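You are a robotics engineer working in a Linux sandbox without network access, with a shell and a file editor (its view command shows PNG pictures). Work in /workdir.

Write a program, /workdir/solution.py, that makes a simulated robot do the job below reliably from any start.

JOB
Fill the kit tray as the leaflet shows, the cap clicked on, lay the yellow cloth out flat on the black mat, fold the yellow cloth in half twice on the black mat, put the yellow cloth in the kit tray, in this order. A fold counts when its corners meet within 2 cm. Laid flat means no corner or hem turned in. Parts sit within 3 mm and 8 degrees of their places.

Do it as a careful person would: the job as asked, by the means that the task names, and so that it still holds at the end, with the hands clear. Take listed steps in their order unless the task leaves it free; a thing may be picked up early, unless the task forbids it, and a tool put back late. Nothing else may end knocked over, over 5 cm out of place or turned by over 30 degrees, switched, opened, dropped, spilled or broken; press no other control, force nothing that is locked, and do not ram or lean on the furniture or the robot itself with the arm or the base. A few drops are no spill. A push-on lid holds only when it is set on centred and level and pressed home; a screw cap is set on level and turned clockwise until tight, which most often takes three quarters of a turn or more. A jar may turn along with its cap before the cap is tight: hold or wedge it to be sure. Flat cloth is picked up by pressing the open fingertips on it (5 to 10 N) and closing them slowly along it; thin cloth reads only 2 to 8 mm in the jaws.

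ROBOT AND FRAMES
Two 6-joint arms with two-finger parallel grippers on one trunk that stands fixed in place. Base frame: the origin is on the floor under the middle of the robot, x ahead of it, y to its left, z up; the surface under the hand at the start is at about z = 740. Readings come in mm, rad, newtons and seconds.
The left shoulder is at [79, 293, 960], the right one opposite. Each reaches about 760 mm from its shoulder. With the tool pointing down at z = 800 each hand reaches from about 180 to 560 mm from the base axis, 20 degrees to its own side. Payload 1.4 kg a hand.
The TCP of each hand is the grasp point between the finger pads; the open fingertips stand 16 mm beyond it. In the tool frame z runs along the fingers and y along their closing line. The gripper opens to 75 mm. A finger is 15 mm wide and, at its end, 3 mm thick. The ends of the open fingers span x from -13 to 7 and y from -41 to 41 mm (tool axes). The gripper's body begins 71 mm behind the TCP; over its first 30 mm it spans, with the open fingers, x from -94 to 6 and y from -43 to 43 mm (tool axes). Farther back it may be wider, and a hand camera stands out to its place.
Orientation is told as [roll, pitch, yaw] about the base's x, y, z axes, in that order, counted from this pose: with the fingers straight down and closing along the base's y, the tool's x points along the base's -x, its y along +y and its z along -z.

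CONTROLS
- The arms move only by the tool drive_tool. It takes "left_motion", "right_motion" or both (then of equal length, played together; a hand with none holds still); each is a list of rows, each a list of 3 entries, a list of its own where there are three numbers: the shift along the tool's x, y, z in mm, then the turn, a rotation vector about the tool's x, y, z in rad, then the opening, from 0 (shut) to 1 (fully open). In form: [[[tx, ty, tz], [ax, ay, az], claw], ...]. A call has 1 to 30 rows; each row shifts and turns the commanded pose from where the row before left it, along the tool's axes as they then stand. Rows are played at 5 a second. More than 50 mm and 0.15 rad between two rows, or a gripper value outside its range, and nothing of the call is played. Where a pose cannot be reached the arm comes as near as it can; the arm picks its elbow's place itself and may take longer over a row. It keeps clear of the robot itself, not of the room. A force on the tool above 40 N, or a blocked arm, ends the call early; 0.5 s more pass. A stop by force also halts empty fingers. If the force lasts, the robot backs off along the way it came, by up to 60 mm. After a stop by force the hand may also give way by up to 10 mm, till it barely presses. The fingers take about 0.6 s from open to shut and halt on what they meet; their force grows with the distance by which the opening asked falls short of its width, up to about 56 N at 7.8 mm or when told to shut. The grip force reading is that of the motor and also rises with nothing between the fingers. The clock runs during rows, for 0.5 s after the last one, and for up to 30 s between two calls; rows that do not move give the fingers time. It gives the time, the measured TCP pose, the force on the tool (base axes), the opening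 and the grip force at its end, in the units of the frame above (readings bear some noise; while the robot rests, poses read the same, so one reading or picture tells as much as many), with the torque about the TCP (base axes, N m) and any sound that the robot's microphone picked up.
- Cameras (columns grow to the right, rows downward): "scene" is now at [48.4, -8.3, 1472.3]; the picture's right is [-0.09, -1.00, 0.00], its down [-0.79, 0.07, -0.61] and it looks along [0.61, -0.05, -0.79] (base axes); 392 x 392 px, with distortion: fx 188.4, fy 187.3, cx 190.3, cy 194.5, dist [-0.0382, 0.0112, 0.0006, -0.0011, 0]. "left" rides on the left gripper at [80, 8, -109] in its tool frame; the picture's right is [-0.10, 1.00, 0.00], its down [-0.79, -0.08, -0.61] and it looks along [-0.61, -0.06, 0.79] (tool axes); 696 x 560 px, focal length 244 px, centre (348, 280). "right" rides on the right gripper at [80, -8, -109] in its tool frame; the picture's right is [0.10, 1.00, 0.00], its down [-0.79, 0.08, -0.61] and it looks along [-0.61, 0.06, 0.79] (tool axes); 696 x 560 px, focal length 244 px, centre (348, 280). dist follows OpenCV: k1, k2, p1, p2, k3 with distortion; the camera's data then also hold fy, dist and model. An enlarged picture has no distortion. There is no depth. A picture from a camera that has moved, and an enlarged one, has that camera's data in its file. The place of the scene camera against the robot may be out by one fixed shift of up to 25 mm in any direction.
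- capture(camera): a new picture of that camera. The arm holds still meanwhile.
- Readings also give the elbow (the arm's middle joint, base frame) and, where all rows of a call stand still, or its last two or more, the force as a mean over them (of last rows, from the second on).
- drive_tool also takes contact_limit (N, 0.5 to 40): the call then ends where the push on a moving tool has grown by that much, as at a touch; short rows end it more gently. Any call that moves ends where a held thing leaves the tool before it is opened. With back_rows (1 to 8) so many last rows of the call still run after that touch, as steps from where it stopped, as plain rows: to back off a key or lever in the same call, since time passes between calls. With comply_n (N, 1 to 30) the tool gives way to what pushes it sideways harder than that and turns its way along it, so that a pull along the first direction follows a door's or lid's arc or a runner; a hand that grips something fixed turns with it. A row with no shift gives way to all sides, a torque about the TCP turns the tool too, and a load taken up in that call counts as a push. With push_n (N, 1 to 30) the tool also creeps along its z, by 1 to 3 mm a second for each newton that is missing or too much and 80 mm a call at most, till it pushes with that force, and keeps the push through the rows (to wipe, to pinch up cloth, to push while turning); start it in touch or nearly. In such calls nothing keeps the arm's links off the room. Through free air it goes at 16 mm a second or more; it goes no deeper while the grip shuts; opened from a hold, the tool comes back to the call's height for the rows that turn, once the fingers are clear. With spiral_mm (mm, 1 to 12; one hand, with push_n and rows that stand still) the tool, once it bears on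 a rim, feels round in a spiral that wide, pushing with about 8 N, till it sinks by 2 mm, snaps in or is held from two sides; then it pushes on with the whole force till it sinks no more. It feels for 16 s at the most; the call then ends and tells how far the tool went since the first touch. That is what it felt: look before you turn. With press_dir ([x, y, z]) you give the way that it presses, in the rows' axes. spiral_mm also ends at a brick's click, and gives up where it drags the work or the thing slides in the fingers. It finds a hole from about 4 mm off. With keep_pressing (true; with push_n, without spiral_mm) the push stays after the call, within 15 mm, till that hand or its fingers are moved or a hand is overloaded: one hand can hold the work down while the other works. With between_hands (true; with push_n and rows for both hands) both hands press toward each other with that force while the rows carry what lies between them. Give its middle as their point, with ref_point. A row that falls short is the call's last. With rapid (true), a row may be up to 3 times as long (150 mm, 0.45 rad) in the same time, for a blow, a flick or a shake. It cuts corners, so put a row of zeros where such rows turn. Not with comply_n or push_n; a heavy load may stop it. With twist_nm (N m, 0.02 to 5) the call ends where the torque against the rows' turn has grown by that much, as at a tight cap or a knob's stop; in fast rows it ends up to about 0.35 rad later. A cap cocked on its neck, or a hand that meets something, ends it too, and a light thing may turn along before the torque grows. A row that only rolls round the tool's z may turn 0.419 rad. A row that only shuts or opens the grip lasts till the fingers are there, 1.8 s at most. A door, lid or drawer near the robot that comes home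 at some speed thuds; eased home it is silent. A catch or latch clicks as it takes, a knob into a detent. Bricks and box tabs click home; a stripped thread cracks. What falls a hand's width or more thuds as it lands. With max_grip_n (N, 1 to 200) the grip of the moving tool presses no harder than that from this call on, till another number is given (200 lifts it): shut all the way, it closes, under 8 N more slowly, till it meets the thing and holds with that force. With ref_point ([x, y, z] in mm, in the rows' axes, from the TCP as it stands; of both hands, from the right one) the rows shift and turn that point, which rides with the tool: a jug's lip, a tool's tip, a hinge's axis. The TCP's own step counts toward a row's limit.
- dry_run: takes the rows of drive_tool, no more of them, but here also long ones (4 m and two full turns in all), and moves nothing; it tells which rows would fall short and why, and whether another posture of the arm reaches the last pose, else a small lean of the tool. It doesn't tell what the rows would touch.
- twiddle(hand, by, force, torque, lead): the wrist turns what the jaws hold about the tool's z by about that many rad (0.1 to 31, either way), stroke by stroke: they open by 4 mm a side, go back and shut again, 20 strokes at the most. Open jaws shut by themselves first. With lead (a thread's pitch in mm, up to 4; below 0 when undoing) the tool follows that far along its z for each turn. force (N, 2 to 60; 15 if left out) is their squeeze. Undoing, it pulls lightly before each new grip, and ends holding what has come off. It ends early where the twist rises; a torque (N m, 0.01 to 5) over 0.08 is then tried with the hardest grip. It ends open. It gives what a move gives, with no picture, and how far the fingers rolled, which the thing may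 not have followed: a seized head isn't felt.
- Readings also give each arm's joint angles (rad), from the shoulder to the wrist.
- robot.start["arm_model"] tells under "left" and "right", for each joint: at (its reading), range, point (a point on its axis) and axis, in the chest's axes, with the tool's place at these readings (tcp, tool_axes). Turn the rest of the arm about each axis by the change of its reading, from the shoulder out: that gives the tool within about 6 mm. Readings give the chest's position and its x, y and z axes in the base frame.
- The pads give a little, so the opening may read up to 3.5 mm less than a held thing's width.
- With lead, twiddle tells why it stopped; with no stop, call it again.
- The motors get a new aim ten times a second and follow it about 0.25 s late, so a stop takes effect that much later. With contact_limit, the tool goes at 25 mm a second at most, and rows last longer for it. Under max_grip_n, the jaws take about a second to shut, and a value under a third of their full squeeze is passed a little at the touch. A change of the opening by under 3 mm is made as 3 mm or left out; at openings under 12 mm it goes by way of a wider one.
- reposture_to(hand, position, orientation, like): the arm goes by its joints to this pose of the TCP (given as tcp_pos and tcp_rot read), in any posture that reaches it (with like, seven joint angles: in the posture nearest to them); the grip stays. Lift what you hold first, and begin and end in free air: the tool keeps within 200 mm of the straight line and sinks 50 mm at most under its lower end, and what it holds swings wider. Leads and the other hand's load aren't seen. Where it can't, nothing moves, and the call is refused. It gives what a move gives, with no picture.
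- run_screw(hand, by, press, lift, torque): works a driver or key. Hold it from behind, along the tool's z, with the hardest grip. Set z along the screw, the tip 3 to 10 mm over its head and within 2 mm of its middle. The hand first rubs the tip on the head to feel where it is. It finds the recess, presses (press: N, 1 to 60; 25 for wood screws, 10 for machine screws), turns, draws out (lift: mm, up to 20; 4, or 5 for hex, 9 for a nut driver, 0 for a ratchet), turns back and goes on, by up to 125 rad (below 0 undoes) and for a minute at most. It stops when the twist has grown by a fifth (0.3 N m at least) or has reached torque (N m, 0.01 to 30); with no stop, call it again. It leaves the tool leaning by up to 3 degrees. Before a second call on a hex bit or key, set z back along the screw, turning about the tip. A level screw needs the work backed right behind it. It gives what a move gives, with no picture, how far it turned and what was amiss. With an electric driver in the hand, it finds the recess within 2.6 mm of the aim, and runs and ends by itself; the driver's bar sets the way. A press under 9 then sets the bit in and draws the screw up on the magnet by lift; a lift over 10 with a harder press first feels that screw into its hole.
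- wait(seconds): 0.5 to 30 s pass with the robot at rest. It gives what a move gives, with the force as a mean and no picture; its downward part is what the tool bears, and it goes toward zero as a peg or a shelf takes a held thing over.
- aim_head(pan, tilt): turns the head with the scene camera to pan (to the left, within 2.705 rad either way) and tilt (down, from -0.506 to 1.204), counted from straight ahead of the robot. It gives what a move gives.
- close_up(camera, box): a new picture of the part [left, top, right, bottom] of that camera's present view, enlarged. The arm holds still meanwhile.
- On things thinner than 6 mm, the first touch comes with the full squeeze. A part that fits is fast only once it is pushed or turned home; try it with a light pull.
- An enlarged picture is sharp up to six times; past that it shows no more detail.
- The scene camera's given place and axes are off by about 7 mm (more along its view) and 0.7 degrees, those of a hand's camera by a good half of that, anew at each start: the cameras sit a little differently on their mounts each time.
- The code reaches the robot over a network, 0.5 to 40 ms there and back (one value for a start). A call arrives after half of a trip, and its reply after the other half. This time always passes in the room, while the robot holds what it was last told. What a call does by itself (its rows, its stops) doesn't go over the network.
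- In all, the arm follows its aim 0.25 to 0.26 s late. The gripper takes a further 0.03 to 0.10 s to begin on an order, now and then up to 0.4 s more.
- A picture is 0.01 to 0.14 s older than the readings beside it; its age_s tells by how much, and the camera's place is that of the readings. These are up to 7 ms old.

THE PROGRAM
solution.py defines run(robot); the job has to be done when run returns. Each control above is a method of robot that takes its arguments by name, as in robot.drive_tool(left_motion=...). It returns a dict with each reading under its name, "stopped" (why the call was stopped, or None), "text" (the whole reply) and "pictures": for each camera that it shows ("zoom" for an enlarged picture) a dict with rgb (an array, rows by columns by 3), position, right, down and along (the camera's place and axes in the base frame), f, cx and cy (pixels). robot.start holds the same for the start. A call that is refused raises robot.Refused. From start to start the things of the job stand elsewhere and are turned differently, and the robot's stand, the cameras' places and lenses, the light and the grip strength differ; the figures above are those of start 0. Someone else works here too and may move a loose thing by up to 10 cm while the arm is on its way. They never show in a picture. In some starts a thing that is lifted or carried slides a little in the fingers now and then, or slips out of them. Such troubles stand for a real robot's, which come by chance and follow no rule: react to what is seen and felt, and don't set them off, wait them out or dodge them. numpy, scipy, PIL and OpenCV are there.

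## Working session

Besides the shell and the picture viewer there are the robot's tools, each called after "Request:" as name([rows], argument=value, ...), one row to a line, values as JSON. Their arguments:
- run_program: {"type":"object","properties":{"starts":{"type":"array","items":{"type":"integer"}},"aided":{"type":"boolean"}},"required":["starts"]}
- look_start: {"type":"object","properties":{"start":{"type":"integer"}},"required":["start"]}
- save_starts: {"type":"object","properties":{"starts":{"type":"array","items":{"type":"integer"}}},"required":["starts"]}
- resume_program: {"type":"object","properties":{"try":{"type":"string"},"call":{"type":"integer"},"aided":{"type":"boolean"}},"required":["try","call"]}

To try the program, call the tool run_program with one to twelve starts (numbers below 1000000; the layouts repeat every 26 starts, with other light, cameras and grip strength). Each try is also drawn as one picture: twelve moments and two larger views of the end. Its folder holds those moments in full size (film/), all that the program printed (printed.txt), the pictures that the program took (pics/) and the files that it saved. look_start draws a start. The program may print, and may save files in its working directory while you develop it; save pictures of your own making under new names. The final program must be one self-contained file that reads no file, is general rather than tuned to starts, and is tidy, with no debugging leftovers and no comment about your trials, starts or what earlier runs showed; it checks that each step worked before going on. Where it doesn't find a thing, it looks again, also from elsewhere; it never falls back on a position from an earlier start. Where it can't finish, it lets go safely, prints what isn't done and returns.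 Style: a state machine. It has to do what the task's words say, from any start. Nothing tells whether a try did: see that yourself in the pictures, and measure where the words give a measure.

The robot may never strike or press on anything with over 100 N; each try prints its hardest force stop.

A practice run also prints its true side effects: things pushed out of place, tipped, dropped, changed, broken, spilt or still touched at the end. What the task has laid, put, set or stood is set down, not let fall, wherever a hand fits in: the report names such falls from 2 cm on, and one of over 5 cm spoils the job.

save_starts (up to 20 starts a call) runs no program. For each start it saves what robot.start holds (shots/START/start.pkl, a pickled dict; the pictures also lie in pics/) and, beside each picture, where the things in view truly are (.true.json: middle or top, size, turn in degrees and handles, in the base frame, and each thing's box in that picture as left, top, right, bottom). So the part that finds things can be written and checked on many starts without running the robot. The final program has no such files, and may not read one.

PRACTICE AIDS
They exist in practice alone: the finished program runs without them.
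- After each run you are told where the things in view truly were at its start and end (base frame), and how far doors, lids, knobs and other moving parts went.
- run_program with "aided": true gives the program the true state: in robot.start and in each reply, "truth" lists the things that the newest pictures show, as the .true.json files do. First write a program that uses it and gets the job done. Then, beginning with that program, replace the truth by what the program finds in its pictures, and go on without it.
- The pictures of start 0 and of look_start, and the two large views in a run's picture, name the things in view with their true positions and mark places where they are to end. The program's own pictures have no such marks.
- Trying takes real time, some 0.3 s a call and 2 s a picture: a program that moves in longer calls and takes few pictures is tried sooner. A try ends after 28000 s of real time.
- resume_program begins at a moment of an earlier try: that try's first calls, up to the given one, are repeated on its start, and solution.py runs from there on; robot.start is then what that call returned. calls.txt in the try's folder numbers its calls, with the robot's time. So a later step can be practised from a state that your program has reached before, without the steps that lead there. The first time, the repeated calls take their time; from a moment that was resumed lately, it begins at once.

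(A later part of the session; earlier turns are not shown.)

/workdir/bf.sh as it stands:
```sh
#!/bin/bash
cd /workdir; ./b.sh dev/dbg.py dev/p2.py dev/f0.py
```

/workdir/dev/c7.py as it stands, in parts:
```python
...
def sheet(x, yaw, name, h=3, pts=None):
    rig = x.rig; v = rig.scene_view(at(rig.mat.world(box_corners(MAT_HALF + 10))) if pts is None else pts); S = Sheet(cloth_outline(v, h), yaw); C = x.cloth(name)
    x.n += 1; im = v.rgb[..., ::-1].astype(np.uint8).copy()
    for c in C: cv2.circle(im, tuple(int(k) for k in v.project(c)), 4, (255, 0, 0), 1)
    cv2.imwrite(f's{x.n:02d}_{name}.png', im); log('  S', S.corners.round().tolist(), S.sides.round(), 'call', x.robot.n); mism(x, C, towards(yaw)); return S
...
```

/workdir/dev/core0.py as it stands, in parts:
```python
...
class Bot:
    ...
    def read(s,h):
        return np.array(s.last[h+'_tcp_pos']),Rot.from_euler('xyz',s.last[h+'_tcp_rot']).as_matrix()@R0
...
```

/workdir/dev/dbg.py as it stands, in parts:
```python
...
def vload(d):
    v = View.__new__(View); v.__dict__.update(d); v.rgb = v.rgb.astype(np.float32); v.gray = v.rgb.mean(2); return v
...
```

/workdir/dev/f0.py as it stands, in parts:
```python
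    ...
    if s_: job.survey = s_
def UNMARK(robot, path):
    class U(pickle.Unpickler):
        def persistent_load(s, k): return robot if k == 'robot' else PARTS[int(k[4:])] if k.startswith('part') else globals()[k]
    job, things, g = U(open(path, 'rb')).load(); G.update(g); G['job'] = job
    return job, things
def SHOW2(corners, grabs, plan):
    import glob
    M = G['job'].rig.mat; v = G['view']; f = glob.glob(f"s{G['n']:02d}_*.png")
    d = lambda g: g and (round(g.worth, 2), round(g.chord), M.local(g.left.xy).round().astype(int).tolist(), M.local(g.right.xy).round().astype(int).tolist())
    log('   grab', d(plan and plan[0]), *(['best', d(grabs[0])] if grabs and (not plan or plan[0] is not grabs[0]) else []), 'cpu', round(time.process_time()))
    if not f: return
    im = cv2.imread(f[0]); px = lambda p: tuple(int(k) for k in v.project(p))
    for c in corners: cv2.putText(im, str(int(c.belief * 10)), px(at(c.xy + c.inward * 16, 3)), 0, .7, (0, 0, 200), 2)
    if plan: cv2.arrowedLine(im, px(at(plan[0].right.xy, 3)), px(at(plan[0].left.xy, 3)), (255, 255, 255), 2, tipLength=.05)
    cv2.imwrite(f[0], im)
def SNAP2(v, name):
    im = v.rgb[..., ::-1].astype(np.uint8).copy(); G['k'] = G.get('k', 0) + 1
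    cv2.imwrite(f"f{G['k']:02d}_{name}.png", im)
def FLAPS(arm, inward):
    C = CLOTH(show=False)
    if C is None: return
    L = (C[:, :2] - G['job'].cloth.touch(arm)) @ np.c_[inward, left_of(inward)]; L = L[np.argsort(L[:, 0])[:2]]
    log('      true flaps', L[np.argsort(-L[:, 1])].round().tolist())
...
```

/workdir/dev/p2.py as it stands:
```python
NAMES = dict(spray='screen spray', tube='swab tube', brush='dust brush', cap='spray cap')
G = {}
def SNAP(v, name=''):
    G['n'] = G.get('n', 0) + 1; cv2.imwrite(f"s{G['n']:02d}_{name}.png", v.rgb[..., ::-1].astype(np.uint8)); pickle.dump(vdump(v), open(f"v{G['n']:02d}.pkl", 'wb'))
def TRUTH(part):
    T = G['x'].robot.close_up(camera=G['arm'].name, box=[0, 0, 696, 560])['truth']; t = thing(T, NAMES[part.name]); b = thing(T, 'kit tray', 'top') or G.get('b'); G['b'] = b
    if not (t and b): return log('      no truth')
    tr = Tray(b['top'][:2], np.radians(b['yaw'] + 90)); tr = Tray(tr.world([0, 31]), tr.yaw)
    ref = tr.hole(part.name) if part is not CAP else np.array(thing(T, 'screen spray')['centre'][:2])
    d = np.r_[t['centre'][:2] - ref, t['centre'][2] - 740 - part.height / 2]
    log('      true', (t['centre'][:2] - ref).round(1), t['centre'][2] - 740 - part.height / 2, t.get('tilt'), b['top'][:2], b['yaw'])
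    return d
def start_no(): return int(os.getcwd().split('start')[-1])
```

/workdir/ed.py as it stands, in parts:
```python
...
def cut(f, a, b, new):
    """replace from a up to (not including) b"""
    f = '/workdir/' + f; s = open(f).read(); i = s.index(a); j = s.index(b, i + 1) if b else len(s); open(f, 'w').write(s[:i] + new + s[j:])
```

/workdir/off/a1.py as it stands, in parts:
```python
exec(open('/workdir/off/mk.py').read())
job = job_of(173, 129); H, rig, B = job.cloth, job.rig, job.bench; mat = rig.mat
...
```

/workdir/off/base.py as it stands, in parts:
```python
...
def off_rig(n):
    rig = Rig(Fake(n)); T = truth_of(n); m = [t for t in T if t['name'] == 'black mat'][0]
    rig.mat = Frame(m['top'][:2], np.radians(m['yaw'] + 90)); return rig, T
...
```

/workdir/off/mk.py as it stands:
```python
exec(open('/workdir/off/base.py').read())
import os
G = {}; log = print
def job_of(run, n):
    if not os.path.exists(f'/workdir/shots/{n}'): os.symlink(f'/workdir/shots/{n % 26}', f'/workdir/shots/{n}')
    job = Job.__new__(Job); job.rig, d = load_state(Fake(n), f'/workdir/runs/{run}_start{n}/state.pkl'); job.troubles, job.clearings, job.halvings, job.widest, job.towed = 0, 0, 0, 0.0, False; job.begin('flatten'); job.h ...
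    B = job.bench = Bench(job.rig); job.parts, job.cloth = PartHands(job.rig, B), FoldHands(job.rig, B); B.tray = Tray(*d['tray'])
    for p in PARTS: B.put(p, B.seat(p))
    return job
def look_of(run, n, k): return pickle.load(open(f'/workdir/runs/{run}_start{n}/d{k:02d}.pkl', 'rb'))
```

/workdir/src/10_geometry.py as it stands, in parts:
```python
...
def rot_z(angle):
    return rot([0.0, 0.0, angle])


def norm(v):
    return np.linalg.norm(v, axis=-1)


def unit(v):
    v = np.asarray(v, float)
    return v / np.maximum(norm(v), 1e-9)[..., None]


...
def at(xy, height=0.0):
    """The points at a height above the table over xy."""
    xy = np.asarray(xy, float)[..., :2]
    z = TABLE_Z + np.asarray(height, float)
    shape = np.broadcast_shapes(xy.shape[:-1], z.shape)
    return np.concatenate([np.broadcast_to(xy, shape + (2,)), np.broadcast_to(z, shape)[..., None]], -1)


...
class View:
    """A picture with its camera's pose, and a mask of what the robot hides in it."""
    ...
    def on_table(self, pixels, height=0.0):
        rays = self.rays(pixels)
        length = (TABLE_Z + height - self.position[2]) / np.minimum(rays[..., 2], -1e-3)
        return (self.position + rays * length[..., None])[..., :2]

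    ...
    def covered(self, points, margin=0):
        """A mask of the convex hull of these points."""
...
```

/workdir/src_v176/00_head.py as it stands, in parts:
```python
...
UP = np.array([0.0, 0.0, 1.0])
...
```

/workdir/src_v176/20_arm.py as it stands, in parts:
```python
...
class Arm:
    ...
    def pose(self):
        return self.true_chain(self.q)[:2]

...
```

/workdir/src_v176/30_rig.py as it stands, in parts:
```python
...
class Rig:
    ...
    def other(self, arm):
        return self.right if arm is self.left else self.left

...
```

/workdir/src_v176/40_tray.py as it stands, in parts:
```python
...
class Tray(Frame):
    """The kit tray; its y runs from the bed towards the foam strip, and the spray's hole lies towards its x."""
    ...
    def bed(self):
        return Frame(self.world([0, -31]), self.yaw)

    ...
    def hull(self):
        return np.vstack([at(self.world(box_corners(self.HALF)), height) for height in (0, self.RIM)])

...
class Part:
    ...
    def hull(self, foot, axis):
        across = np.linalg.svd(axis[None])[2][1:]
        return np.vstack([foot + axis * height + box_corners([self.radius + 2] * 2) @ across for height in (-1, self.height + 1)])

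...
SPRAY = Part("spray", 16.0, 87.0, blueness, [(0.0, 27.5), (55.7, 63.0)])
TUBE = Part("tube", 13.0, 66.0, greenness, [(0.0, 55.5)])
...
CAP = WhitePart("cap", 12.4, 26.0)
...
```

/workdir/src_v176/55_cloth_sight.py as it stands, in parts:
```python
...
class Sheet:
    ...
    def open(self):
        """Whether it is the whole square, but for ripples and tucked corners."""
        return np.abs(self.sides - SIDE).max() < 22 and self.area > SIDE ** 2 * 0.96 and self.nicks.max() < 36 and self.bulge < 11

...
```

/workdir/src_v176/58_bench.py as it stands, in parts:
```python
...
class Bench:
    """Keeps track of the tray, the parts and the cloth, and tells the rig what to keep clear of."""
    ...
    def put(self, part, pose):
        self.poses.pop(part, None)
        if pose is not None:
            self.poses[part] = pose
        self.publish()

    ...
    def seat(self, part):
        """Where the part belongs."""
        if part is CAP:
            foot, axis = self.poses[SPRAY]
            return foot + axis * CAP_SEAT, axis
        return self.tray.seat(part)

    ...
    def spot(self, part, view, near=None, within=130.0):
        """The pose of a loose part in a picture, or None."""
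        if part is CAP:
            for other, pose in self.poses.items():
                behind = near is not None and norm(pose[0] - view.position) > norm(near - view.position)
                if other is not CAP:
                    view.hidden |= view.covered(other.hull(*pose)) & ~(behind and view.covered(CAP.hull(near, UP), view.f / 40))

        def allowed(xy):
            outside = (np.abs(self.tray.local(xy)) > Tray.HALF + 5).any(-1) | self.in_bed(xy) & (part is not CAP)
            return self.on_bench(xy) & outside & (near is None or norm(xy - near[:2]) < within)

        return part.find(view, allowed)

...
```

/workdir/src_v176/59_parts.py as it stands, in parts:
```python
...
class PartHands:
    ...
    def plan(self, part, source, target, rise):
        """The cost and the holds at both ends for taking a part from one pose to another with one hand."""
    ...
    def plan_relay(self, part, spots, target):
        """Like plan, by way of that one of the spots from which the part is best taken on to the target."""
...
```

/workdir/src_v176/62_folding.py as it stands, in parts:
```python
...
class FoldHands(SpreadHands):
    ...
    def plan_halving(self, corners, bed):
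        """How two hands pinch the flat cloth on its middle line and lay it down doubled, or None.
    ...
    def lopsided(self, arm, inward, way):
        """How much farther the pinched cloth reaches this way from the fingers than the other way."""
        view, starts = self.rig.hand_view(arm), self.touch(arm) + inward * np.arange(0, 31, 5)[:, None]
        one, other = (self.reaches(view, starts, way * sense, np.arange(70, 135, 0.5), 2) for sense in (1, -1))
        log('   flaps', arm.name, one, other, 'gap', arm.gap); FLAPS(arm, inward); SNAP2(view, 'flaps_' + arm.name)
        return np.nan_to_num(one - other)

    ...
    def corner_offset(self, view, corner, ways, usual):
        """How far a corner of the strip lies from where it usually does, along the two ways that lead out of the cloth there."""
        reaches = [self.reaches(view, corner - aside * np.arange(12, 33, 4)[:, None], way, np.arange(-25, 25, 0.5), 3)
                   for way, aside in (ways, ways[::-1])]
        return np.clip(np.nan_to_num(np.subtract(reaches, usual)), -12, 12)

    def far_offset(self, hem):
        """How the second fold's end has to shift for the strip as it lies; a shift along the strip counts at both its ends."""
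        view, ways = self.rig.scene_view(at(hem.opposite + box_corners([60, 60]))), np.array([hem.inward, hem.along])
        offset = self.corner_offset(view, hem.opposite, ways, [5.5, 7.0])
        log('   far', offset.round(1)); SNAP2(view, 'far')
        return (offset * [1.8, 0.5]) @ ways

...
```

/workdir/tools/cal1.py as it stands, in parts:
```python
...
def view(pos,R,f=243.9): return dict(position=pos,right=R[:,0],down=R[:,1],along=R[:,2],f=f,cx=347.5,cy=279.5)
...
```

Request:
run_program(starts=[174,169,181,172,175,178,179,161,182,186,189,199], aided=true)

```text
start 174: the program ran to its end; ended at 98 s after 179 calls; force stops 0; side effects: none; picture: runs/176_start174/film.png
truly, at the start (base frame, mm): screen spray middle [479.0, -299.0, 784.0], turned 132.0 degrees; dust brush middle [386.0, -147.0, 776.0], turned 99.0 degrees; swab tube middle [579.0, -287.0, 773.0], turned 180.0 degrees; spray cap middle [525.0, -182.0, 753.0], turned -20.0 degrees; yellow cloth middle [452.0, 117.0, 758.0], its own corners [[540.0, 176.0, 741.0], [476.0, 121.0, 741.0], [435.0, 14.0, 741.0], [390.0, 172.0, 741.0]], 28% lying open; black mat top [344.0, -111.0, 740.0], turned -135.0 degrees; kit tray top [636.0, 6.0, 744.0], turned -135.0 degrees; face plate middle [258.0, -499.0, 755.0], turned -135.0 degrees; panel rest middle [258.0, -499.0, 746.0], turned -135.0 degrees; thumb nut middle [320.0, -397.0, 745.0], turned -135.0 degrees; thumb nut middle [356.0, -434.0, 745.0], turned -135.0 degrees; thumb nut middle [283.0, -361.0, 745.0], turned -135.0 degrees; thumb nut middle [393.0, -471.0, 745.0], turned -135.0 degrees; encoder knob middle [375.0, -573.0, 747.0], turned -135.0 degrees; encoder knob middle [332.0, -615.0, 747.0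], turned -135.0 degrees; terminal case middle [134.0, -622.0, 766.0], turned -135.0 degrees
truly, at the end (base frame, mm): screen spray middle [479.0, -299.0, 784.0], turned 132.0 degrees; dust brush middle [386.0, -147.0, 776.0], turned 99.0 degrees; swab tube middle [579.0, -287.0, 773.0], turned 180.0 degrees; spray cap middle [525.0, -182.0, 753.0], turned -20.0 degrees; yellow cloth middle [452.0, 117.0, 758.0], its own corners [[540.0, 176.0, 741.0], [476.0, 121.0, 741.0], [435.0, 14.0, 741.0], [390.0, 172.0, 741.0]], 28% lying open; black mat top [344.0, -111.0, 740.0], turned -135.0 degrees; kit tray top [636.0, 6.0, 744.0], turned -135.0 degrees; face plate middle [258.0, -499.0, 755.0], turned -135.0 degrees; terminal case middle [134.0, -622.0, 766.0], turned -135.0 degrees; panel rest middle [258.0, -499.0, 746.0], turned -135.0 degrees; thumb nut middle [283.0, -361.0, 745.0], turned -135.0 degrees; thumb nut middle [320.0, -397.0, 745.0], turned -135.0 degrees; encoder knob middle [332.0, -615.0, 747.0], turned -135.0 degrees; thumb nut middle [356.0, -434.0, 745.0], turned -135.0 degrees; encoder knob middle [375.0, -573.0, 747.0], turned -135.0 degrees; keyboard unit middle [-18.0, -685.0, 745.0], turned -133.0 degrees
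Stopped in the step 'survey', as Cannot cast ufunc 'bitwise_or' output from dtype('int64') to dtype('uint8') with casting rule 'same_kind'. Not done: putting the spray in its place, putting the cap in its place, putting the brush in its place, putting the tube in its place, laying the cloth out flat, folding it twice, putting the cloth in the tray.

start 169: the program ran to its end; ended at 97 s after 179 calls; force stops 0; side effects: none; picture: runs/176_start169/film.png
truly, at the start (base frame, mm): screen spray middle [407.0, -13.0, 784.0], turned 120.0 degrees; dust brush middle [551.0, -151.0, 776.0], turned 142.0 degrees; swab tube middle [470.0, -336.0, 773.0], turned 63.0 degrees; spray cap middle [453.0, -243.0, 753.0], turned -48.0 degrees; yellow cloth middle [464.0, 111.0, 759.0], its own corners [[529.0, 198.0, 741.0], [495.0, 108.0, 741.0], [487.0, 7.0, 741.0], [389.0, 159.0, 741.0]], 29% lying open; black mat top [344.0, -111.0, 740.0], turned -135.0 degrees; kit tray top [636.0, 6.0, 744.0], turned -135.0 degrees; face plate middle [258.0, -499.0, 755.0], turned -135.0 degrees; panel rest middle [258.0, -499.0, 746.0], turned -135.0 degrees; thumb nut middle [320.0, -397.0, 745.0], turned -135.0 degrees; thumb nut middle [356.0, -434.0, 745.0], turned -135.0 degrees; thumb nut middle [283.0, -361.0, 745.0], turned -135.0 degrees; thumb nut middle [393.0, -471.0, 745.0], turned -135.0 degrees; encoder knob middle [375.0, -573.0, 747.0], turned -135.0 degrees; encoder knob middle [332.0, -615.0, 747.0], turned -135.0 degrees; terminal case middle [134.0, -622.0, 766.0], turned -135.0 degrees
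truly, at the end (base frame, mm): screen spray middle [407.0, -13.0, 784.0], turned 120.0 degrees; dust brush middle [551.0, -151.0, 776.0], turned 142.0 degrees; swab tube middle [470.0, -336.0, 773.0], turned 63.0 degrees; spray cap middle [453.0, -243.0, 753.0], turned -48.0 degrees; yellow cloth middle [464.0, 111.0, 759.0], its own corners [[529.0, 198.0, 741.0], [495.0, 108.0, 741.0], [487.0, 7.0, 741.0], [389.0, 159.0, 741.0]], 29% lying open; black mat top [344.0, -111.0, 740.0], turned -135.0 degrees; kit tray top [636.0, 6.0, 744.0], turned -135.0 degrees; terminal case middle [134.0, -622.0, 766.0], turned -135.0 degrees; face plate middle [258.0, -499.0, 755.0], turned -135.0 degrees; panel rest middle [258.0, -499.0, 746.0], turned -135.0 degrees; encoder knob middle [332.0, -615.0, 747.0], turned -135.0 degrees; thumb nut middle [283.0, -361.0, 745.0], turned -135.0 degrees; thumb nut middle [320.0, -397.0, 745.0], turned -135.0 degrees; keyboard unit middle [-18.0, -685.0, 745.0], turned -133.0 degrees; thumb nut middle [356.0, -434.0, 745.0], turned -135.0 degrees; encoder knob middle [375.0, -573.0, 747.0], turned -135.0 degrees
Stopped in the step 'survey', as Cannot cast ufunc 'bitwise_or' output from dtype('int64') to dtype('uint8') with casting rule 'same_kind'. Not done: putting the spray in its place, putting the cap in its place, putting the brush in its place, putting the tube in its place, laying the cloth out flat, folding it twice, putting the cloth in the tray.

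start 181: the program ran to its end; ended at 96 s after 169 calls; force stops 0; side effects: none; picture: runs/176_start181/film.png
truly, at the start (base frame, mm): screen spray middle [405.0, -93.0, 784.0], turned -49.0 degrees; dust brush middle [409.0, -242.0, 776.0], turned 34.0 degrees; swab tube middle [396.0, -345.0, 773.0], turned 160.0 degrees; spray cap middle [625.0, -222.0, 753.0], turned -60.0 degrees; yellow cloth middle [490.0, 186.0, 756.0], its own corners [[579.0, 260.0, 742.0], [522.0, 176.0, 741.0], [499.0, 85.0, 741.0], [429.0, 244.0, 710.0]], 32% lying open; black mat top [344.0, -111.0, 740.0], turned -135.0 degrees; kit tray top [620.0, -12.0, 744.0], turned 46.0 degrees; face plate middle [258.0, -499.0, 755.0], turned -135.0 degrees; panel rest middle [258.0, -499.0, 746.0], turned -135.0 degrees; thumb nut middle [320.0, -397.0, 745.0], turned -135.0 degrees; thumb nut middle [356.0, -434.0, 745.0], turned -135.0 degrees; thumb nut middle [283.0, -361.0, 745.0], turned -135.0 degrees; thumb nut middle [393.0, -471.0, 745.0], turned -135.0 degrees; encoder knob middle [375.0, -573.0, 747.0], turned -135.0 degrees; encoder knob middle [332.0, -615.0, 747.0], turned -135.0 degrees; terminal case middle [134.0, -622.0, 766.0], turned -135.0 degrees
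truly, at the end (base frame, mm): screen spray middle [405.0, -93.0, 784.0], turned -49.0 degrees; dust brush middle [409.0, -242.0, 776.0], turned 34.0 degrees; swab tube middle [396.0, -345.0, 773.0], turned 160.0 degrees; spray cap middle [625.0, -222.0, 753.0], turned -60.0 degrees; yellow cloth middle [490.0, 186.0, 756.0], its own corners [[579.0, 260.0, 742.0], [522.0, 176.0, 741.0], [499.0, 85.0, 741.0], [429.0, 244.0, 710.0]], 32% lying open; black mat top [344.0, -111.0, 740.0], turned -135.0 degrees; kit tray top [620.0, -12.0, 744.0], turned 46.0 degrees; face plate middle [258.0, -499.0, 755.0], turned -135.0 degrees; panel rest middle [258.0, -499.0, 746.0], turned -135.0 degrees; terminal case middle [134.0, -622.0, 766.0], turned -135.0 degrees; thumb nut middle [283.0, -361.0, 745.0], turned -135.0 degrees; thumb nut middle [320.0, -397.0, 745.0], turned -135.0 degrees; thumb nut middle [356.0, -434.0, 745.0], turned -135.0 degrees; encoder knob middle [332.0, -615.0, 747.0], turned -135.0 degrees; encoder knob middle [375.0, -573.0, 747.0], turned -135.0 degrees; thumb nut middle [393.0, -471.0, 745.0], turned -135.0 degrees
Stopped in the step 'survey', as Cannot cast ufunc 'bitwise_or' output from dtype('int64') to dtype('uint8') with casting rule 'same_kind'. Not done: putting the spray in its place, putting the cap in its place, putting the brush in its place, putting the tube in its place, laying the cloth out flat, folding it twice, putting the cloth in the tray.

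start 172: the program ran to its end; ended at 99 s after 172 calls; force stops 0; side effects: none; picture: runs/176_start172/film.png
truly, at the start (base frame, mm): screen spray middle [545.0, -217.0, 784.0], turned -69.0 degrees; dust brush middle [352.0, -346.0, 776.0], turned -124.0 degrees; swab tube middle [483.0, -255.0, 773.0], turned 131.0 degrees; spray cap middle [406.0, -228.0, 753.0], turned -134.0 degrees; yellow cloth middle [486.0, 100.0, 758.0], its own corners [[581.0, 169.0, 742.0], [512.0, 98.0, 741.0], [483.0, -9.0, 741.0], [422.0, 170.0, 741.0]], 32% lying open; black mat top [309.0, -146.0, 740.0], turned -135.0 degrees; kit tray top [600.0, -29.0, 744.0], turned -135.0 degrees; thumb nut middle [247.0, -396.0, 745.0], turned -135.0 degrees; thumb nut middle [284.0, -433.0, 745.0], turned -135.0 degrees; thumb nut middle [321.0, -470.0, 745.0], turned -135.0 degrees; thumb nut middle [358.0, -506.0, 745.0], turned -135.0 degrees; face plate middle [223.0, -534.0, 755.0], turned -135.0 degrees; panel rest middle [223.0, -534.0, 746.0], turned -135.0 degrees; encoder knob middle [339.0, -608.0, 747.0], turned -135.0 degrees; care kit leaflet middle [754.0, -324.0, 873.0], turned -144.0 degrees; kit tray middle [622.0, -7.0, 755.0], turned -135.0 degrees
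truly, at the end (base frame, mm): screen spray middle [545.0, -217.0, 784.0], turned -69.0 degrees; dust brush middle [352.0, -346.0, 776.0], turned -124.0 degrees; swab tube middle [483.0, -255.0, 773.0], turned 131.0 degrees; spray cap middle [406.0, -228.0, 753.0], turned -134.0 degrees; yellow cloth middle [486.0, 100.0, 758.0], its own corners [[581.0, 169.0, 742.0], [512.0, 98.0, 741.0], [483.0, -9.0, 741.0], [422.0, 170.0, 741.0]], 32% lying open; black mat top [309.0, -146.0, 740.0], turned -135.0 degrees; kit tray top [600.0, -29.0, 744.0], turned -135.0 degrees; face plate middle [223.0, -534.0, 755.0], turned -135.0 degrees; panel rest middle [223.0, -534.0, 746.0], turned -135.0 degrees; terminal case middle [99.0, -658.0, 766.0], turned -135.0 degrees; thumb nut middle [247.0, -396.0, 745.0], turned -135.0 degrees; thumb nut middle [284.0, -433.0, 745.0], turned -135.0 degrees; thumb nut middle [321.0, -470.0, 745.0], turned -135.0 degrees; encoder knob middle [297.0, -651.0, 747.0], turned -135.0 degrees; thumb nut middle [358.0, -506.0, 745.0], turned -135.0 degrees; encoder knob middle [339.0, -608.0, 747.0], turned -135.0 degrees
Stopped in the step 'survey', as Cannot cast ufunc 'bitwise_or' output from dtype('int64') to dtype('uint8') with casting rule 'same_kind'. Not done: putting the spray in its place, putting the cap in its place, putting the brush in its place, putting the tube in its place, laying the cloth out flat, folding it twice, putting the cloth in the tray.

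start 175: the program ran to its end; ended at 95 s after 177 calls; force stops 0; side effects: none; picture: runs/176_start175/film.png
truly, at the start (base frame, mm): screen spray middle [473.0, -170.0, 784.0], turned 36.0 degrees; dust brush middle [483.0, -234.0, 776.0], turned -74.0 degrees; swab tube middle [318.0, -202.0, 773.0], turned -100.0 degrees; spray cap middle [494.0, -330.0, 753.0], turned 155.0 degrees; yellow cloth middle [518.0, 171.0, 759.0], its own corners [[553.0, 234.0, 741.0], [548.0, 151.0, 741.0], [476.0, 151.0, 810.0], [473.0, 224.0, 742.0]], 20% lying open; black mat top [344.0, -111.0, 740.0], turned -135.0 degrees; kit tray top [609.0, 10.0, 744.0], turned 59.0 degrees; thumb nut middle [283.0, -361.0, 745.0], turned -135.0 degrees; thumb nut middle [320.0, -397.0, 745.0], turned -135.0 degrees; thumb nut middle [356.0, -434.0, 745.0], turned -135.0 degrees; thumb nut middle [393.0, -471.0, 745.0], turned -135.0 degrees; kit tray middle [593.0, -16.0, 755.0], turned 59.0 degrees; face plate middle [258.0, -499.0, 755.0], turned -135.0 degrees; panel rest middle [258.0, -499.0, 746.0], turned -135.0 degrees; encoder knob middle [375.0, -573.0, 747.0], turned -135.0 degrees; care kit leaflet middle [769.0, -325.0, 873.0], turned -137.0 degrees
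truly, at the end (base frame, mm): screen spray middle [473.0, -170.0, 784.0], turned 36.0 degrees; dust brush middle [483.0, -234.0, 776.0], turned -74.0 degrees; swab tube middle [318.0, -202.0, 773.0], turned -100.0 degrees; spray cap middle [494.0, -330.0, 753.0], turned 155.0 degrees; yellow cloth middle [518.0, 171.0, 759.0], its own corners [[553.0, 234.0, 741.0], [548.0, 151.0, 741.0], [476.0, 151.0, 810.0], [473.0, 224.0, 742.0]], 20% lying open; black mat top [344.0, -111.0, 740.0], turned -135.0 degrees; kit tray top [609.0, 10.0, 744.0], turned 59.0 degrees; face plate middle [258.0, -499.0, 755.0], turned -135.0 degrees; panel rest middle [258.0, -499.0, 746.0], turned -135.0 degrees; terminal case middle [134.0, -622.0, 766.0], turned -135.0 degrees; thumb nut middle [283.0, -361.0, 745.0], turned -135.0 degrees; thumb nut middle [320.0, -397.0, 745.0], turned -135.0 degrees; encoder knob middle [332.0, -615.0, 747.0], turned -135.0 degrees; thumb nut middle [356.0, -434.0, 745.0], turned -135.0 degrees; encoder knob middle [375.0, -573.0, 747.0], turned -135.0 degrees; thumb nut middle [393.0, -471.0, 745.0], turned -135.0 degrees
Stopped in the step 'survey', as Cannot cast ufunc 'bitwise_or' output from dtype('int64') to dtype('uint8') with casting rule 'same_kind'. Not done: putting the spray in its place, putting the cap in its place, putting the brush in its place, putting the tube in its place, laying the cloth out flat, folding it twice, putting the cloth in the tray.

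start 178: the program ran to its end; ended at 99 s after 164 calls; force stops 0; side effects: none; picture: runs/176_start178/film.png
truly, at the start (base frame, mm): screen spray middle [590.0, -242.0, 784.0], turned -37.0 degrees; dust brush middle [560.0, -101.0, 776.0], turned -133.0 degrees; swab tube middle [423.0, -211.0, 773.0], turned 34.0 degrees; spray cap middle [349.0, -139.0, 753.0], turned 133.0 degrees; yellow cloth middle [325.0, 54.0, 757.0], its own corners [[301.0, 165.0, 741.0], [338.0, 75.0, 741.0], [399.0, 18.0, 761.0], [236.0, 42.0, 741.0]], 29% lying open; black mat top [372.0, -185.0, 740.0], turned -90.0 degrees; kit tray top [495.0, 104.0, 744.0], turned -90.0 degrees; kit tray middle [495.0, 135.0, 755.0], turned -90.0 degrees; thumb nut middle [505.0, -405.0, 745.0], turned -90.0 degrees; thumb nut middle [557.0, -405.0, 745.0], turned -90.0 degrees; face plate middle [585.0, -520.0, 755.0], turned -90.0 degrees; panel rest middle [585.0, -520.0, 746.0], turned -90.0 degrees; thumb nut middle [609.0, -405.0, 745.0], turned -90.0 degrees
truly, at the end (base frame, mm): screen spray middle [590.0, -242.0, 784.0], turned -37.0 degrees; dust brush middle [560.0, -101.0, 776.0], turned -133.0 degrees; swab tube middle [423.0, -211.0, 773.0], turned 34.0 degrees; spray cap middle [349.0, -139.0, 753.0], turned 133.0 degrees; yellow cloth middle [325.0, 54.0, 757.0], its own corners [[301.0, 165.0, 741.0], [338.0, 75.0, 741.0], [399.0, 18.0, 761.0], [236.0, 42.0, 741.0]], 29% lying open; black mat top [372.0, -185.0, 740.0], turned -90.0 degrees; kit tray top [495.0, 104.0, 744.0], turned -90.0 degrees
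Stopped in the step 'survey', as Cannot cast ufunc 'bitwise_or' output from dtype('int64') to dtype('uint8') with casting rule 'same_kind'. Not done: putting the spray in its place, putting the cap in its place, putting the brush in its place, putting the tube in its place, laying the cloth out flat, folding it twice, putting the cloth in the tray.

start 179: the program ran to its end; ended at 91 s after 153 calls; force stops 0; side effects: none; picture: runs/176_start179/film.png
truly, at the start (base frame, mm): screen spray middle [567.0, -277.0, 784.0], turned 59.0 degrees; dust brush middle [495.0, -146.0, 776.0], turned 145.0 degrees; swab tube middle [615.0, -99.0, 773.0], turned -67.0 degrees; spray cap middle [529.0, -403.0, 753.0], turned -86.0 degrees; yellow cloth middle [413.0, 120.0, 757.0], its own corners [[423.0, 237.0, 741.0], [435.0, 137.0, 741.0], [498.0, 65.0, 758.0], [335.0, 93.0, 741.0]], 32% lying open; black mat top [472.0, -185.0, 740.0], turned -90.0 degrees; kit tray top [595.0, 104.0, 744.0], turned -90.0 degrees; kit tray middle [595.0, 135.0, 755.0], turned -90.0 degrees; thumb nut middle [605.0, -405.0, 745.0], turned -90.0 degrees
truly, at the end (base frame, mm): screen spray middle [567.0, -277.0, 784.0], turned 59.0 degrees; dust brush middle [495.0, -146.0, 776.0], turned 145.0 degrees; swab tube middle [615.0, -99.0, 773.0], turned -67.0 degrees; spray cap middle [529.0, -403.0, 753.0], turned -86.0 degrees; yellow cloth middle [413.0, 120.0, 757.0], its own corners [[423.0, 237.0, 741.0], [435.0, 137.0, 741.0], [498.0, 65.0, 758.0], [335.0, 93.0, 741.0]], 32% lying open; black mat top [472.0, -185.0, 740.0], turned -90.0 degrees; kit tray top [595.0, 104.0, 744.0], turned -90.0 degrees
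Stopped in the step 'survey', as Cannot cast ufunc 'bitwise_or' output from dtype('int64') to dtype('uint8') with casting rule 'same_kind'. Not done: putting the spray in its place, putting the cap in its place, putting the brush in its place, putting the tube in its place, laying the cloth out flat, folding it twice, putting the cloth in the tray.

start 161: the program ran to its end; ended at 105 s after 168 calls; force stops 0; side effects: none; picture: runs/176_start161/film.png
truly, at the start (base frame, mm): screen spray middle [467.0, -119.0, 784.0], turned -111.0 degrees; dust brush middle [565.0, -352.0, 776.0], turned -89.0 degrees; swab tube middle [385.0, -169.0, 773.0], turned -17.0 degrees; spray cap middle [350.0, -273.0, 753.0], turned -135.0 degrees; yellow cloth middle [519.0, 65.0, 756.0], its own corners [[587.0, 171.0, 741.0], [556.0, 87.0, 741.0], [583.0, 16.0, 772.0], [401.0, 45.0, 741.0]], 34% lying open; black mat top [344.0, -182.0, 740.0], turned -135.0 degrees; kit tray top [636.0, -64.0, 744.0], turned -135.0 degrees; thumb nut middle [283.0, -431.0, 745.0], turned -135.0 degrees; thumb nut middle [320.0, -468.0, 745.0], turned -135.0 degrees; thumb nut middle [356.0, -505.0, 745.0], turned -135.0 degrees; thumb nut middle [393.0, -542.0, 745.0], turned -135.0 degrees; face plate middle [258.0, -569.0, 755.0], turned -135.0 degrees; panel rest middle [258.0, -569.0, 746.0], turned -135.0 degrees; kit tray middle [658.0, -43.0, 755.0], turned -135.0 degrees
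truly, at the end (base frame, mm): screen spray middle [467.0, -119.0, 784.0], turned -111.0 degrees; dust brush middle [565.0, -352.0, 776.0], turned -89.0 degrees; swab tube middle [385.0, -169.0, 773.0], turned -17.0 degrees; spray cap middle [350.0, -273.0, 753.0], turned -135.0 degrees; yellow cloth middle [519.0, 65.0, 756.0], its own corners [[587.0, 171.0, 741.0], [556.0, 87.0, 741.0], [583.0, 16.0, 772.0], [401.0, 45.0, 741.0]], 34% lying open; black mat top [344.0, -182.0, 740.0], turned -135.0 degrees; kit tray top [636.0, -64.0, 744.0], turned -135.0 degrees; face plate middle [258.0, -569.0, 755.0], turned -135.0 degrees; panel rest middle [258.0, -569.0, 746.0], turned -135.0 degrees; thumb nut middle [283.0, -431.0, 745.0], turned -135.0 degrees; thumb nut middle [320.0, -468.0, 745.0], turned -135.0 degrees; terminal case middle [134.0, -693.0, 766.0], turned -135.0 degrees; thumb nut middle [356.0, -505.0, 745.0], turned -135.0 degrees; thumb nut middle [393.0, -542.0, 745.0], turned -135.0 degrees; encoder knob middle [332.0, -686.0, 747.0], turned -135.0 degrees; encoder knob middle [375.0, -644.0, 747.0], turned -135.0 degrees
Stopped in the step 'survey', as Cannot cast ufunc 'bitwise_or' output from dtype('int64') to dtype('uint8') with casting rule 'same_kind'. Not done: putting the spray in its place, putting the cap in its place, putting the brush in its place, putting the tube in its place, laying the cloth out flat, folding it twice, putting the cloth in the tray.

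start 182: the program ran to its end; ended at 96 s after 164 calls; force stops 0; side effects: none; picture: runs/176_start182/film.png
truly, at the start (base frame, mm): screen spray middle [591.0, -108.0, 784.0], turned 45.0 degrees; dust brush middle [651.0, -20.0, 776.0], turned -88.0 degrees; swab tube middle [415.0, -90.0, 773.0], turned 63.0 degrees; spray cap middle [590.0, -185.0, 753.0], turned 167.0 degrees; yellow cloth middle [351.0, 150.0, 757.0], its own corners [[366.0, 262.0, 742.0], [384.0, 178.0, 741.0], [425.0, 74.0, 741.0], [253.0, 154.0, 741.0]], 32% lying open; black mat top [422.0, -135.0, 740.0], turned -90.0 degrees; kit tray top [545.0, 154.0, 744.0], turned -90.0 degrees; kit tray middle [545.0, 185.0, 755.0], turned -90.0 degrees; thumb nut middle [555.0, -355.0, 745.0], turned -90.0 degrees; thumb nut middle [607.0, -355.0, 745.0], turned -90.0 degrees; face plate middle [635.0, -470.0, 755.0], turned -90.0 degrees; panel rest middle [635.0, -470.0, 746.0], turned -90.0 degrees; thumb nut middle [659.0, -355.0, 745.0], turned -90.0 degrees
truly, at the end (base frame, mm): screen spray middle [591.0, -108.0, 784.0], turned 45.0 degrees; dust brush middle [651.0, -20.0, 776.0], turned -88.0 degrees; swab tube middle [415.0, -90.0, 773.0], turned 63.0 degrees; spray cap middle [590.0, -185.0, 753.0], turned 167.0 degrees; yellow cloth middle [351.0, 150.0, 757.0], its own corners [[366.0, 262.0, 742.0], [384.0, 178.0, 741.0], [425.0, 74.0, 741.0], [253.0, 154.0, 741.0]], 32% lying open; black mat top [422.0, -135.0, 740.0], turned -90.0 degrees; kit tray top [545.0, 154.0, 744.0], turned -90.0 degrees
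Stopped in the step 'survey', as Cannot cast ufunc 'bitwise_or' output from dtype('int64') to dtype('uint8') with casting rule 'same_kind'. Not done: putting the spray in its place, putting the cap in its place, putting the brush in its place, putting the tube in its place, laying the cloth out flat, folding it twice, putting the cloth in the tray.

start 186: the program ran to its end; ended at 93 s after 175 calls; force stops 0; side effects: none; picture: runs/176_start186/film.png
truly, at the start (base frame, mm): screen spray middle [440.0, 189.0, 784.0], turned 10.0 degrees; dust brush middle [627.0, -40.0, 776.0], turned -26.0 degrees; swab tube middle [621.0, 192.0, 773.0], turned 64.0 degrees; spray cap middle [448.0, 21.0, 753.0], turned 166.0 degrees; yellow cloth middle [371.0, 444.0, 761.0], its own corners [[367.0, 542.0, 742.0], [368.0, 466.0, 741.0], [448.0, 373.0, 741.0], [295.0, 443.0, 741.0]], 29% lying open; black mat top [422.0, 115.0, 740.0], turned -90.0 degrees; terminal case middle [635.0, -395.0, 766.0], turned -90.0 degrees; keyboard unit middle [572.0, -547.0, 745.0], turned -88.0 degrees; kit tray middle [545.0, 435.0, 755.0], turned -90.0 degrees; face plate middle [635.0, -220.0, 755.0], turned -90.0 degrees; thumb nut middle [555.0, -105.0, 745.0], turned -90.0 degrees; panel rest middle [635.0, -220.0, 746.0], turned -90.0 degrees
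truly, at the end (base frame, mm): screen spray middle [440.0, 189.0, 784.0], turned 10.0 degrees; dust brush middle [627.0, -40.0, 776.0], turned -26.0 degrees; swab tube middle [621.0, 192.0, 773.0], turned 64.0 degrees; spray cap middle [448.0, 21.0, 753.0], turned 166.0 degrees; yellow cloth middle [371.0, 444.0, 761.0], its own corners [[367.0, 542.0, 742.0], [368.0, 466.0, 741.0], [448.0, 373.0, 741.0], [295.0, 443.0, 741.0]], 29% lying open; black mat top [422.0, 115.0, 740.0], turned -90.0 degrees; kit tray top [545.0, 404.0, 744.0], turned -90.0 degrees
Stopped in the step 'survey', as Cannot cast ufunc 'bitwise_or' output from dtype('int64') to dtype('uint8') with casting rule 'same_kind'. Not done: putting the spray in its place, putting the cap in its place, putting the brush in its place, putting the tube in its place, laying the cloth out flat, folding it twice, putting the cloth in the tray.

start 189: the program ran to its end; ended at 92 s after 175 calls; force stops 0; side effects: none; picture: runs/176_start189/film.png
truly, at the start (base frame, mm): screen spray middle [343.0, -36.0, 784.0], turned -169.0 degrees; dust brush middle [458.0, -394.0, 776.0], turned -154.0 degrees; swab tube middle [561.0, -321.0, 773.0], turned -90.0 degrees; spray cap middle [638.0, -266.0, 753.0], turned 62.0 degrees; yellow cloth middle [308.0, 97.0, 757.0], its own corners [[338.0, 202.0, 741.0], [330.0, 124.0, 741.0], [381.0, 16.0, 752.0], [203.0, 104.0, 741.0]], 33% lying open; black mat top [372.0, -185.0, 740.0], turned -90.0 degrees; kit tray top [495.0, 104.0, 744.0], turned -90.0 degrees; kit tray middle [495.0, 135.0, 755.0], turned -90.0 degrees; thumb nut middle [505.0, -405.0, 745.0], turned -90.0 degrees
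truly, at the end (base frame, mm): screen spray middle [343.0, -36.0, 784.0], turned -169.0 degrees; dust brush middle [458.0, -394.0, 776.0], turned -154.0 degrees; swab tube middle [561.0, -321.0, 773.0], turned -90.0 degrees; spray cap middle [638.0, -266.0, 753.0], turned 62.0 degrees; yellow cloth middle [308.0, 97.0, 757.0], its own corners [[338.0, 202.0, 741.0], [330.0, 124.0, 741.0], [381.0, 16.0, 752.0], [203.0, 104.0, 741.0]], 33% lying open; black mat top [372.0, -185.0, 740.0], turned -90.0 degrees; kit tray top [495.0, 104.0, 744.0], turned -90.0 degrees
Stopped in the step 'survey', as Cannot cast ufunc 'bitwise_or' output from dtype('int64') to dtype('uint8') with casting rule 'same_kind'. Not done: putting the spray in its place, putting the cap in its place, putting the brush in its place, putting the tube in its place, laying the cloth out flat, folding it twice, putting the cloth in the tray.

start 199: the program ran to its end; ended at 88 s after 175 calls; force stops 0; side effects: none; picture: runs/176_start199/film.png
truly, at the start (base frame, mm): screen spray middle [667.0, 347.0, 784.0], turned -114.0 degrees; dust brush middle [595.0, 169.0, 776.0], turned -62.0 degrees; swab tube middle [460.0, -7.0, 773.0], turned -99.0 degrees; spray cap middle [569.0, 325.0, 753.0], turned -84.0 degrees; yellow cloth middle [308.0, 519.0, 759.0], its own corners [[339.0, 642.0, 743.0], [315.0, 533.0, 741.0], [382.0, 456.0, 741.0], [211.0, 513.0, 741.0]], 31% lying open; black mat top [372.0, 215.0, 740.0], turned -90.0 degrees; kit tray top [495.0, 504.0, 744.0], turned -90.0 degrees; keyboard unit middle [522.0, -447.0, 745.0], turned -88.0 degrees; terminal case middle [585.0, -295.0, 766.0], turned -90.0 degrees; kit tray middle [495.0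, 535.0, 755.0], turned -90.0 degrees; display unit middle [612.0, -447.0, 744.0], turned -92.0 degrees; cell cradle middle [535.0, -570.0, 744.0], turned -90.0 degrees; face plate middle [585.0, -120.0, 755.0], turned -90.0 degrees; panel rest middle [585.0, -120.0, 746.0], turned -90.0 degrees; thumb nut middle [505.0, -5.0, 745.0], turned -90.0 degrees
truly, at the end (base frame, mm): screen spray middle [667.0, 347.0, 784.0], turned -114.0 degrees; dust brush middle [595.0, 169.0, 776.0], turned -62.0 degrees; swab tube middle [460.0, -7.0, 773.0], turned -99.0 degrees; spray cap middle [569.0, 325.0, 753.0], turned -84.0 degrees; yellow cloth middle [308.0, 519.0, 759.0], its own corners [[339.0, 642.0, 743.0], [315.0, 533.0, 741.0], [382.0, 456.0, 741.0], [211.0, 513.0, 741.0]], 31% lying open; black mat top [372.0, 215.0, 740.0], turned -90.0 degrees; kit tray top [495.0, 504.0, 744.0], turned -90.0 degrees; kit tray middle [495.0, 535.0, 755.0], turned -90.0 degrees
Stopped in the step 'survey', as Cannot cast ufunc 'bitwise_or' output from dtype('int64') to dtype('uint8') with casting rule 'same_kind'. Not done: putting the spray in its place, putting the cap in its place, putting the brush in its place, putting the tube in its place, laying the cloth out flat, folding it twice, putting the cloth in the tray.
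```

```bash
cd /workdir; cat > /tmp/e.py <<'E'
from ed import *
f='src/58_bench.py'
cut(f,'''            for other, pose in self.poses.items():
                behind''','''        def allowed(xy):''','''            for other, pose in self.poses.items():
                mask = view.covered(other.hull(*pose)) & (other is not CAP)
                if near is not None and norm(pose[0] - view.position) > norm(near - view.position):
                    mask &= ~view.covered(CAP.hull(near, UP), view.f / 40)
                view.hidden |= mask

''')
E
python3 /tmp/e.py; cat > /tmp/a.py <<'E'
exec(open('/workdir/off/mk.py').read())
import re
src=''.join(open(f).read() for f in ('dev/p2.py','dev/f0.py')); exec(src[src.index('def UNMARK'):src.index('def SHOW2')]); SNAP2=FLAPS=lambda *a:None
def V(r,k):
    d=json.load(open(f'runs/{r}/pics/{k}.json')); d['rgb']=cv2.imread(f'runs/{r}/pics/{k}.png')[...,::-1]; return View(d)
rig,T=off_rig(18); B=Bench(rig); B.tray=Tray(np.array([658.,28.]),np.radians(-45))
v=V('175_start174','375_zoom'); print(v.f)
cap=B.spot(CAP,v,at(v.on_table(np.array(v.gray.shape[::-1])/2,13)),35); print('plain',cap)
B.put(TUBE,(at(cap[0][:2]+unit(cap[0]-v.position)[:2]*60),UP)); print('tube behind',B.spot(CAP,V('175_start174','375_zoom'),cap[0]+[3,3,0],35), B.spot(CAP,V('175_start174','375_zoom')), B.spot(TUBE,V('175_start174','375_zoom')))
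job,th=UNMARK(None,'runs/175_start171/mark_pinned.pkl'); H=job.cloth; plan=th['plan']; rig=job.rig; job.halvings=0
v=vload(look_of(175,171,5)['view']); rig.hand_view=lambda arm:v; rig.scene_view=lambda p:v
print(H.far_offset(plan.hem), H.lopsided(plan.arm,plan.hem.inward,plan.hem.along), H.corner_offset(v, plan.hem.loose, np.array([-plan.hem.inward, plan.hem.along]), [0, 0]))
p=H.plan_halving(job.sheet.corners,job.bench.tray.bed); print({a.name:s for a,s in p[0].items()},p[-1].arm.name,(p[0][p[-1].arm]-job.sheet.centre)@(rot_z(-p[2])[:2,:2]@p[-1].hem.along),p[-1].exit)
print(job.parts.plan(SPRAY,(at(job.bench.tray.bed.xy,20),at([1,0],-740)),job.bench.tray.seat(SPRAY),40)[0], job.parts.plan_relay.__name__)
E
python3 /tmp/a.py; ./bf.sh; python3 off/names.py | head -1
```

```text
1203.8
plain (array([ 573.72, -254.05,  740.  ]), array([0., 0., 1.]))
tube behind (array([ 573.72, -254.05,  740.  ]), array([0., 0., 1.])) None (array([ 576.96, -267.  ,  753.02]), array([ 0.29, -0.96,  0.  ]))
   far [-6.2 12. ]
   flaps right 114.0 135.0 gap 27.9
[ 8.08 -9.86] -21.0 [10.75  9.75]
{'left': array([373.12,  33.02]), 'right': array([ 368.84, -183.29])} right -3.5000000000000098 [array([-10.88,  26.12,   3.  ])]
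inf plan_relay
undefined ['go']
```

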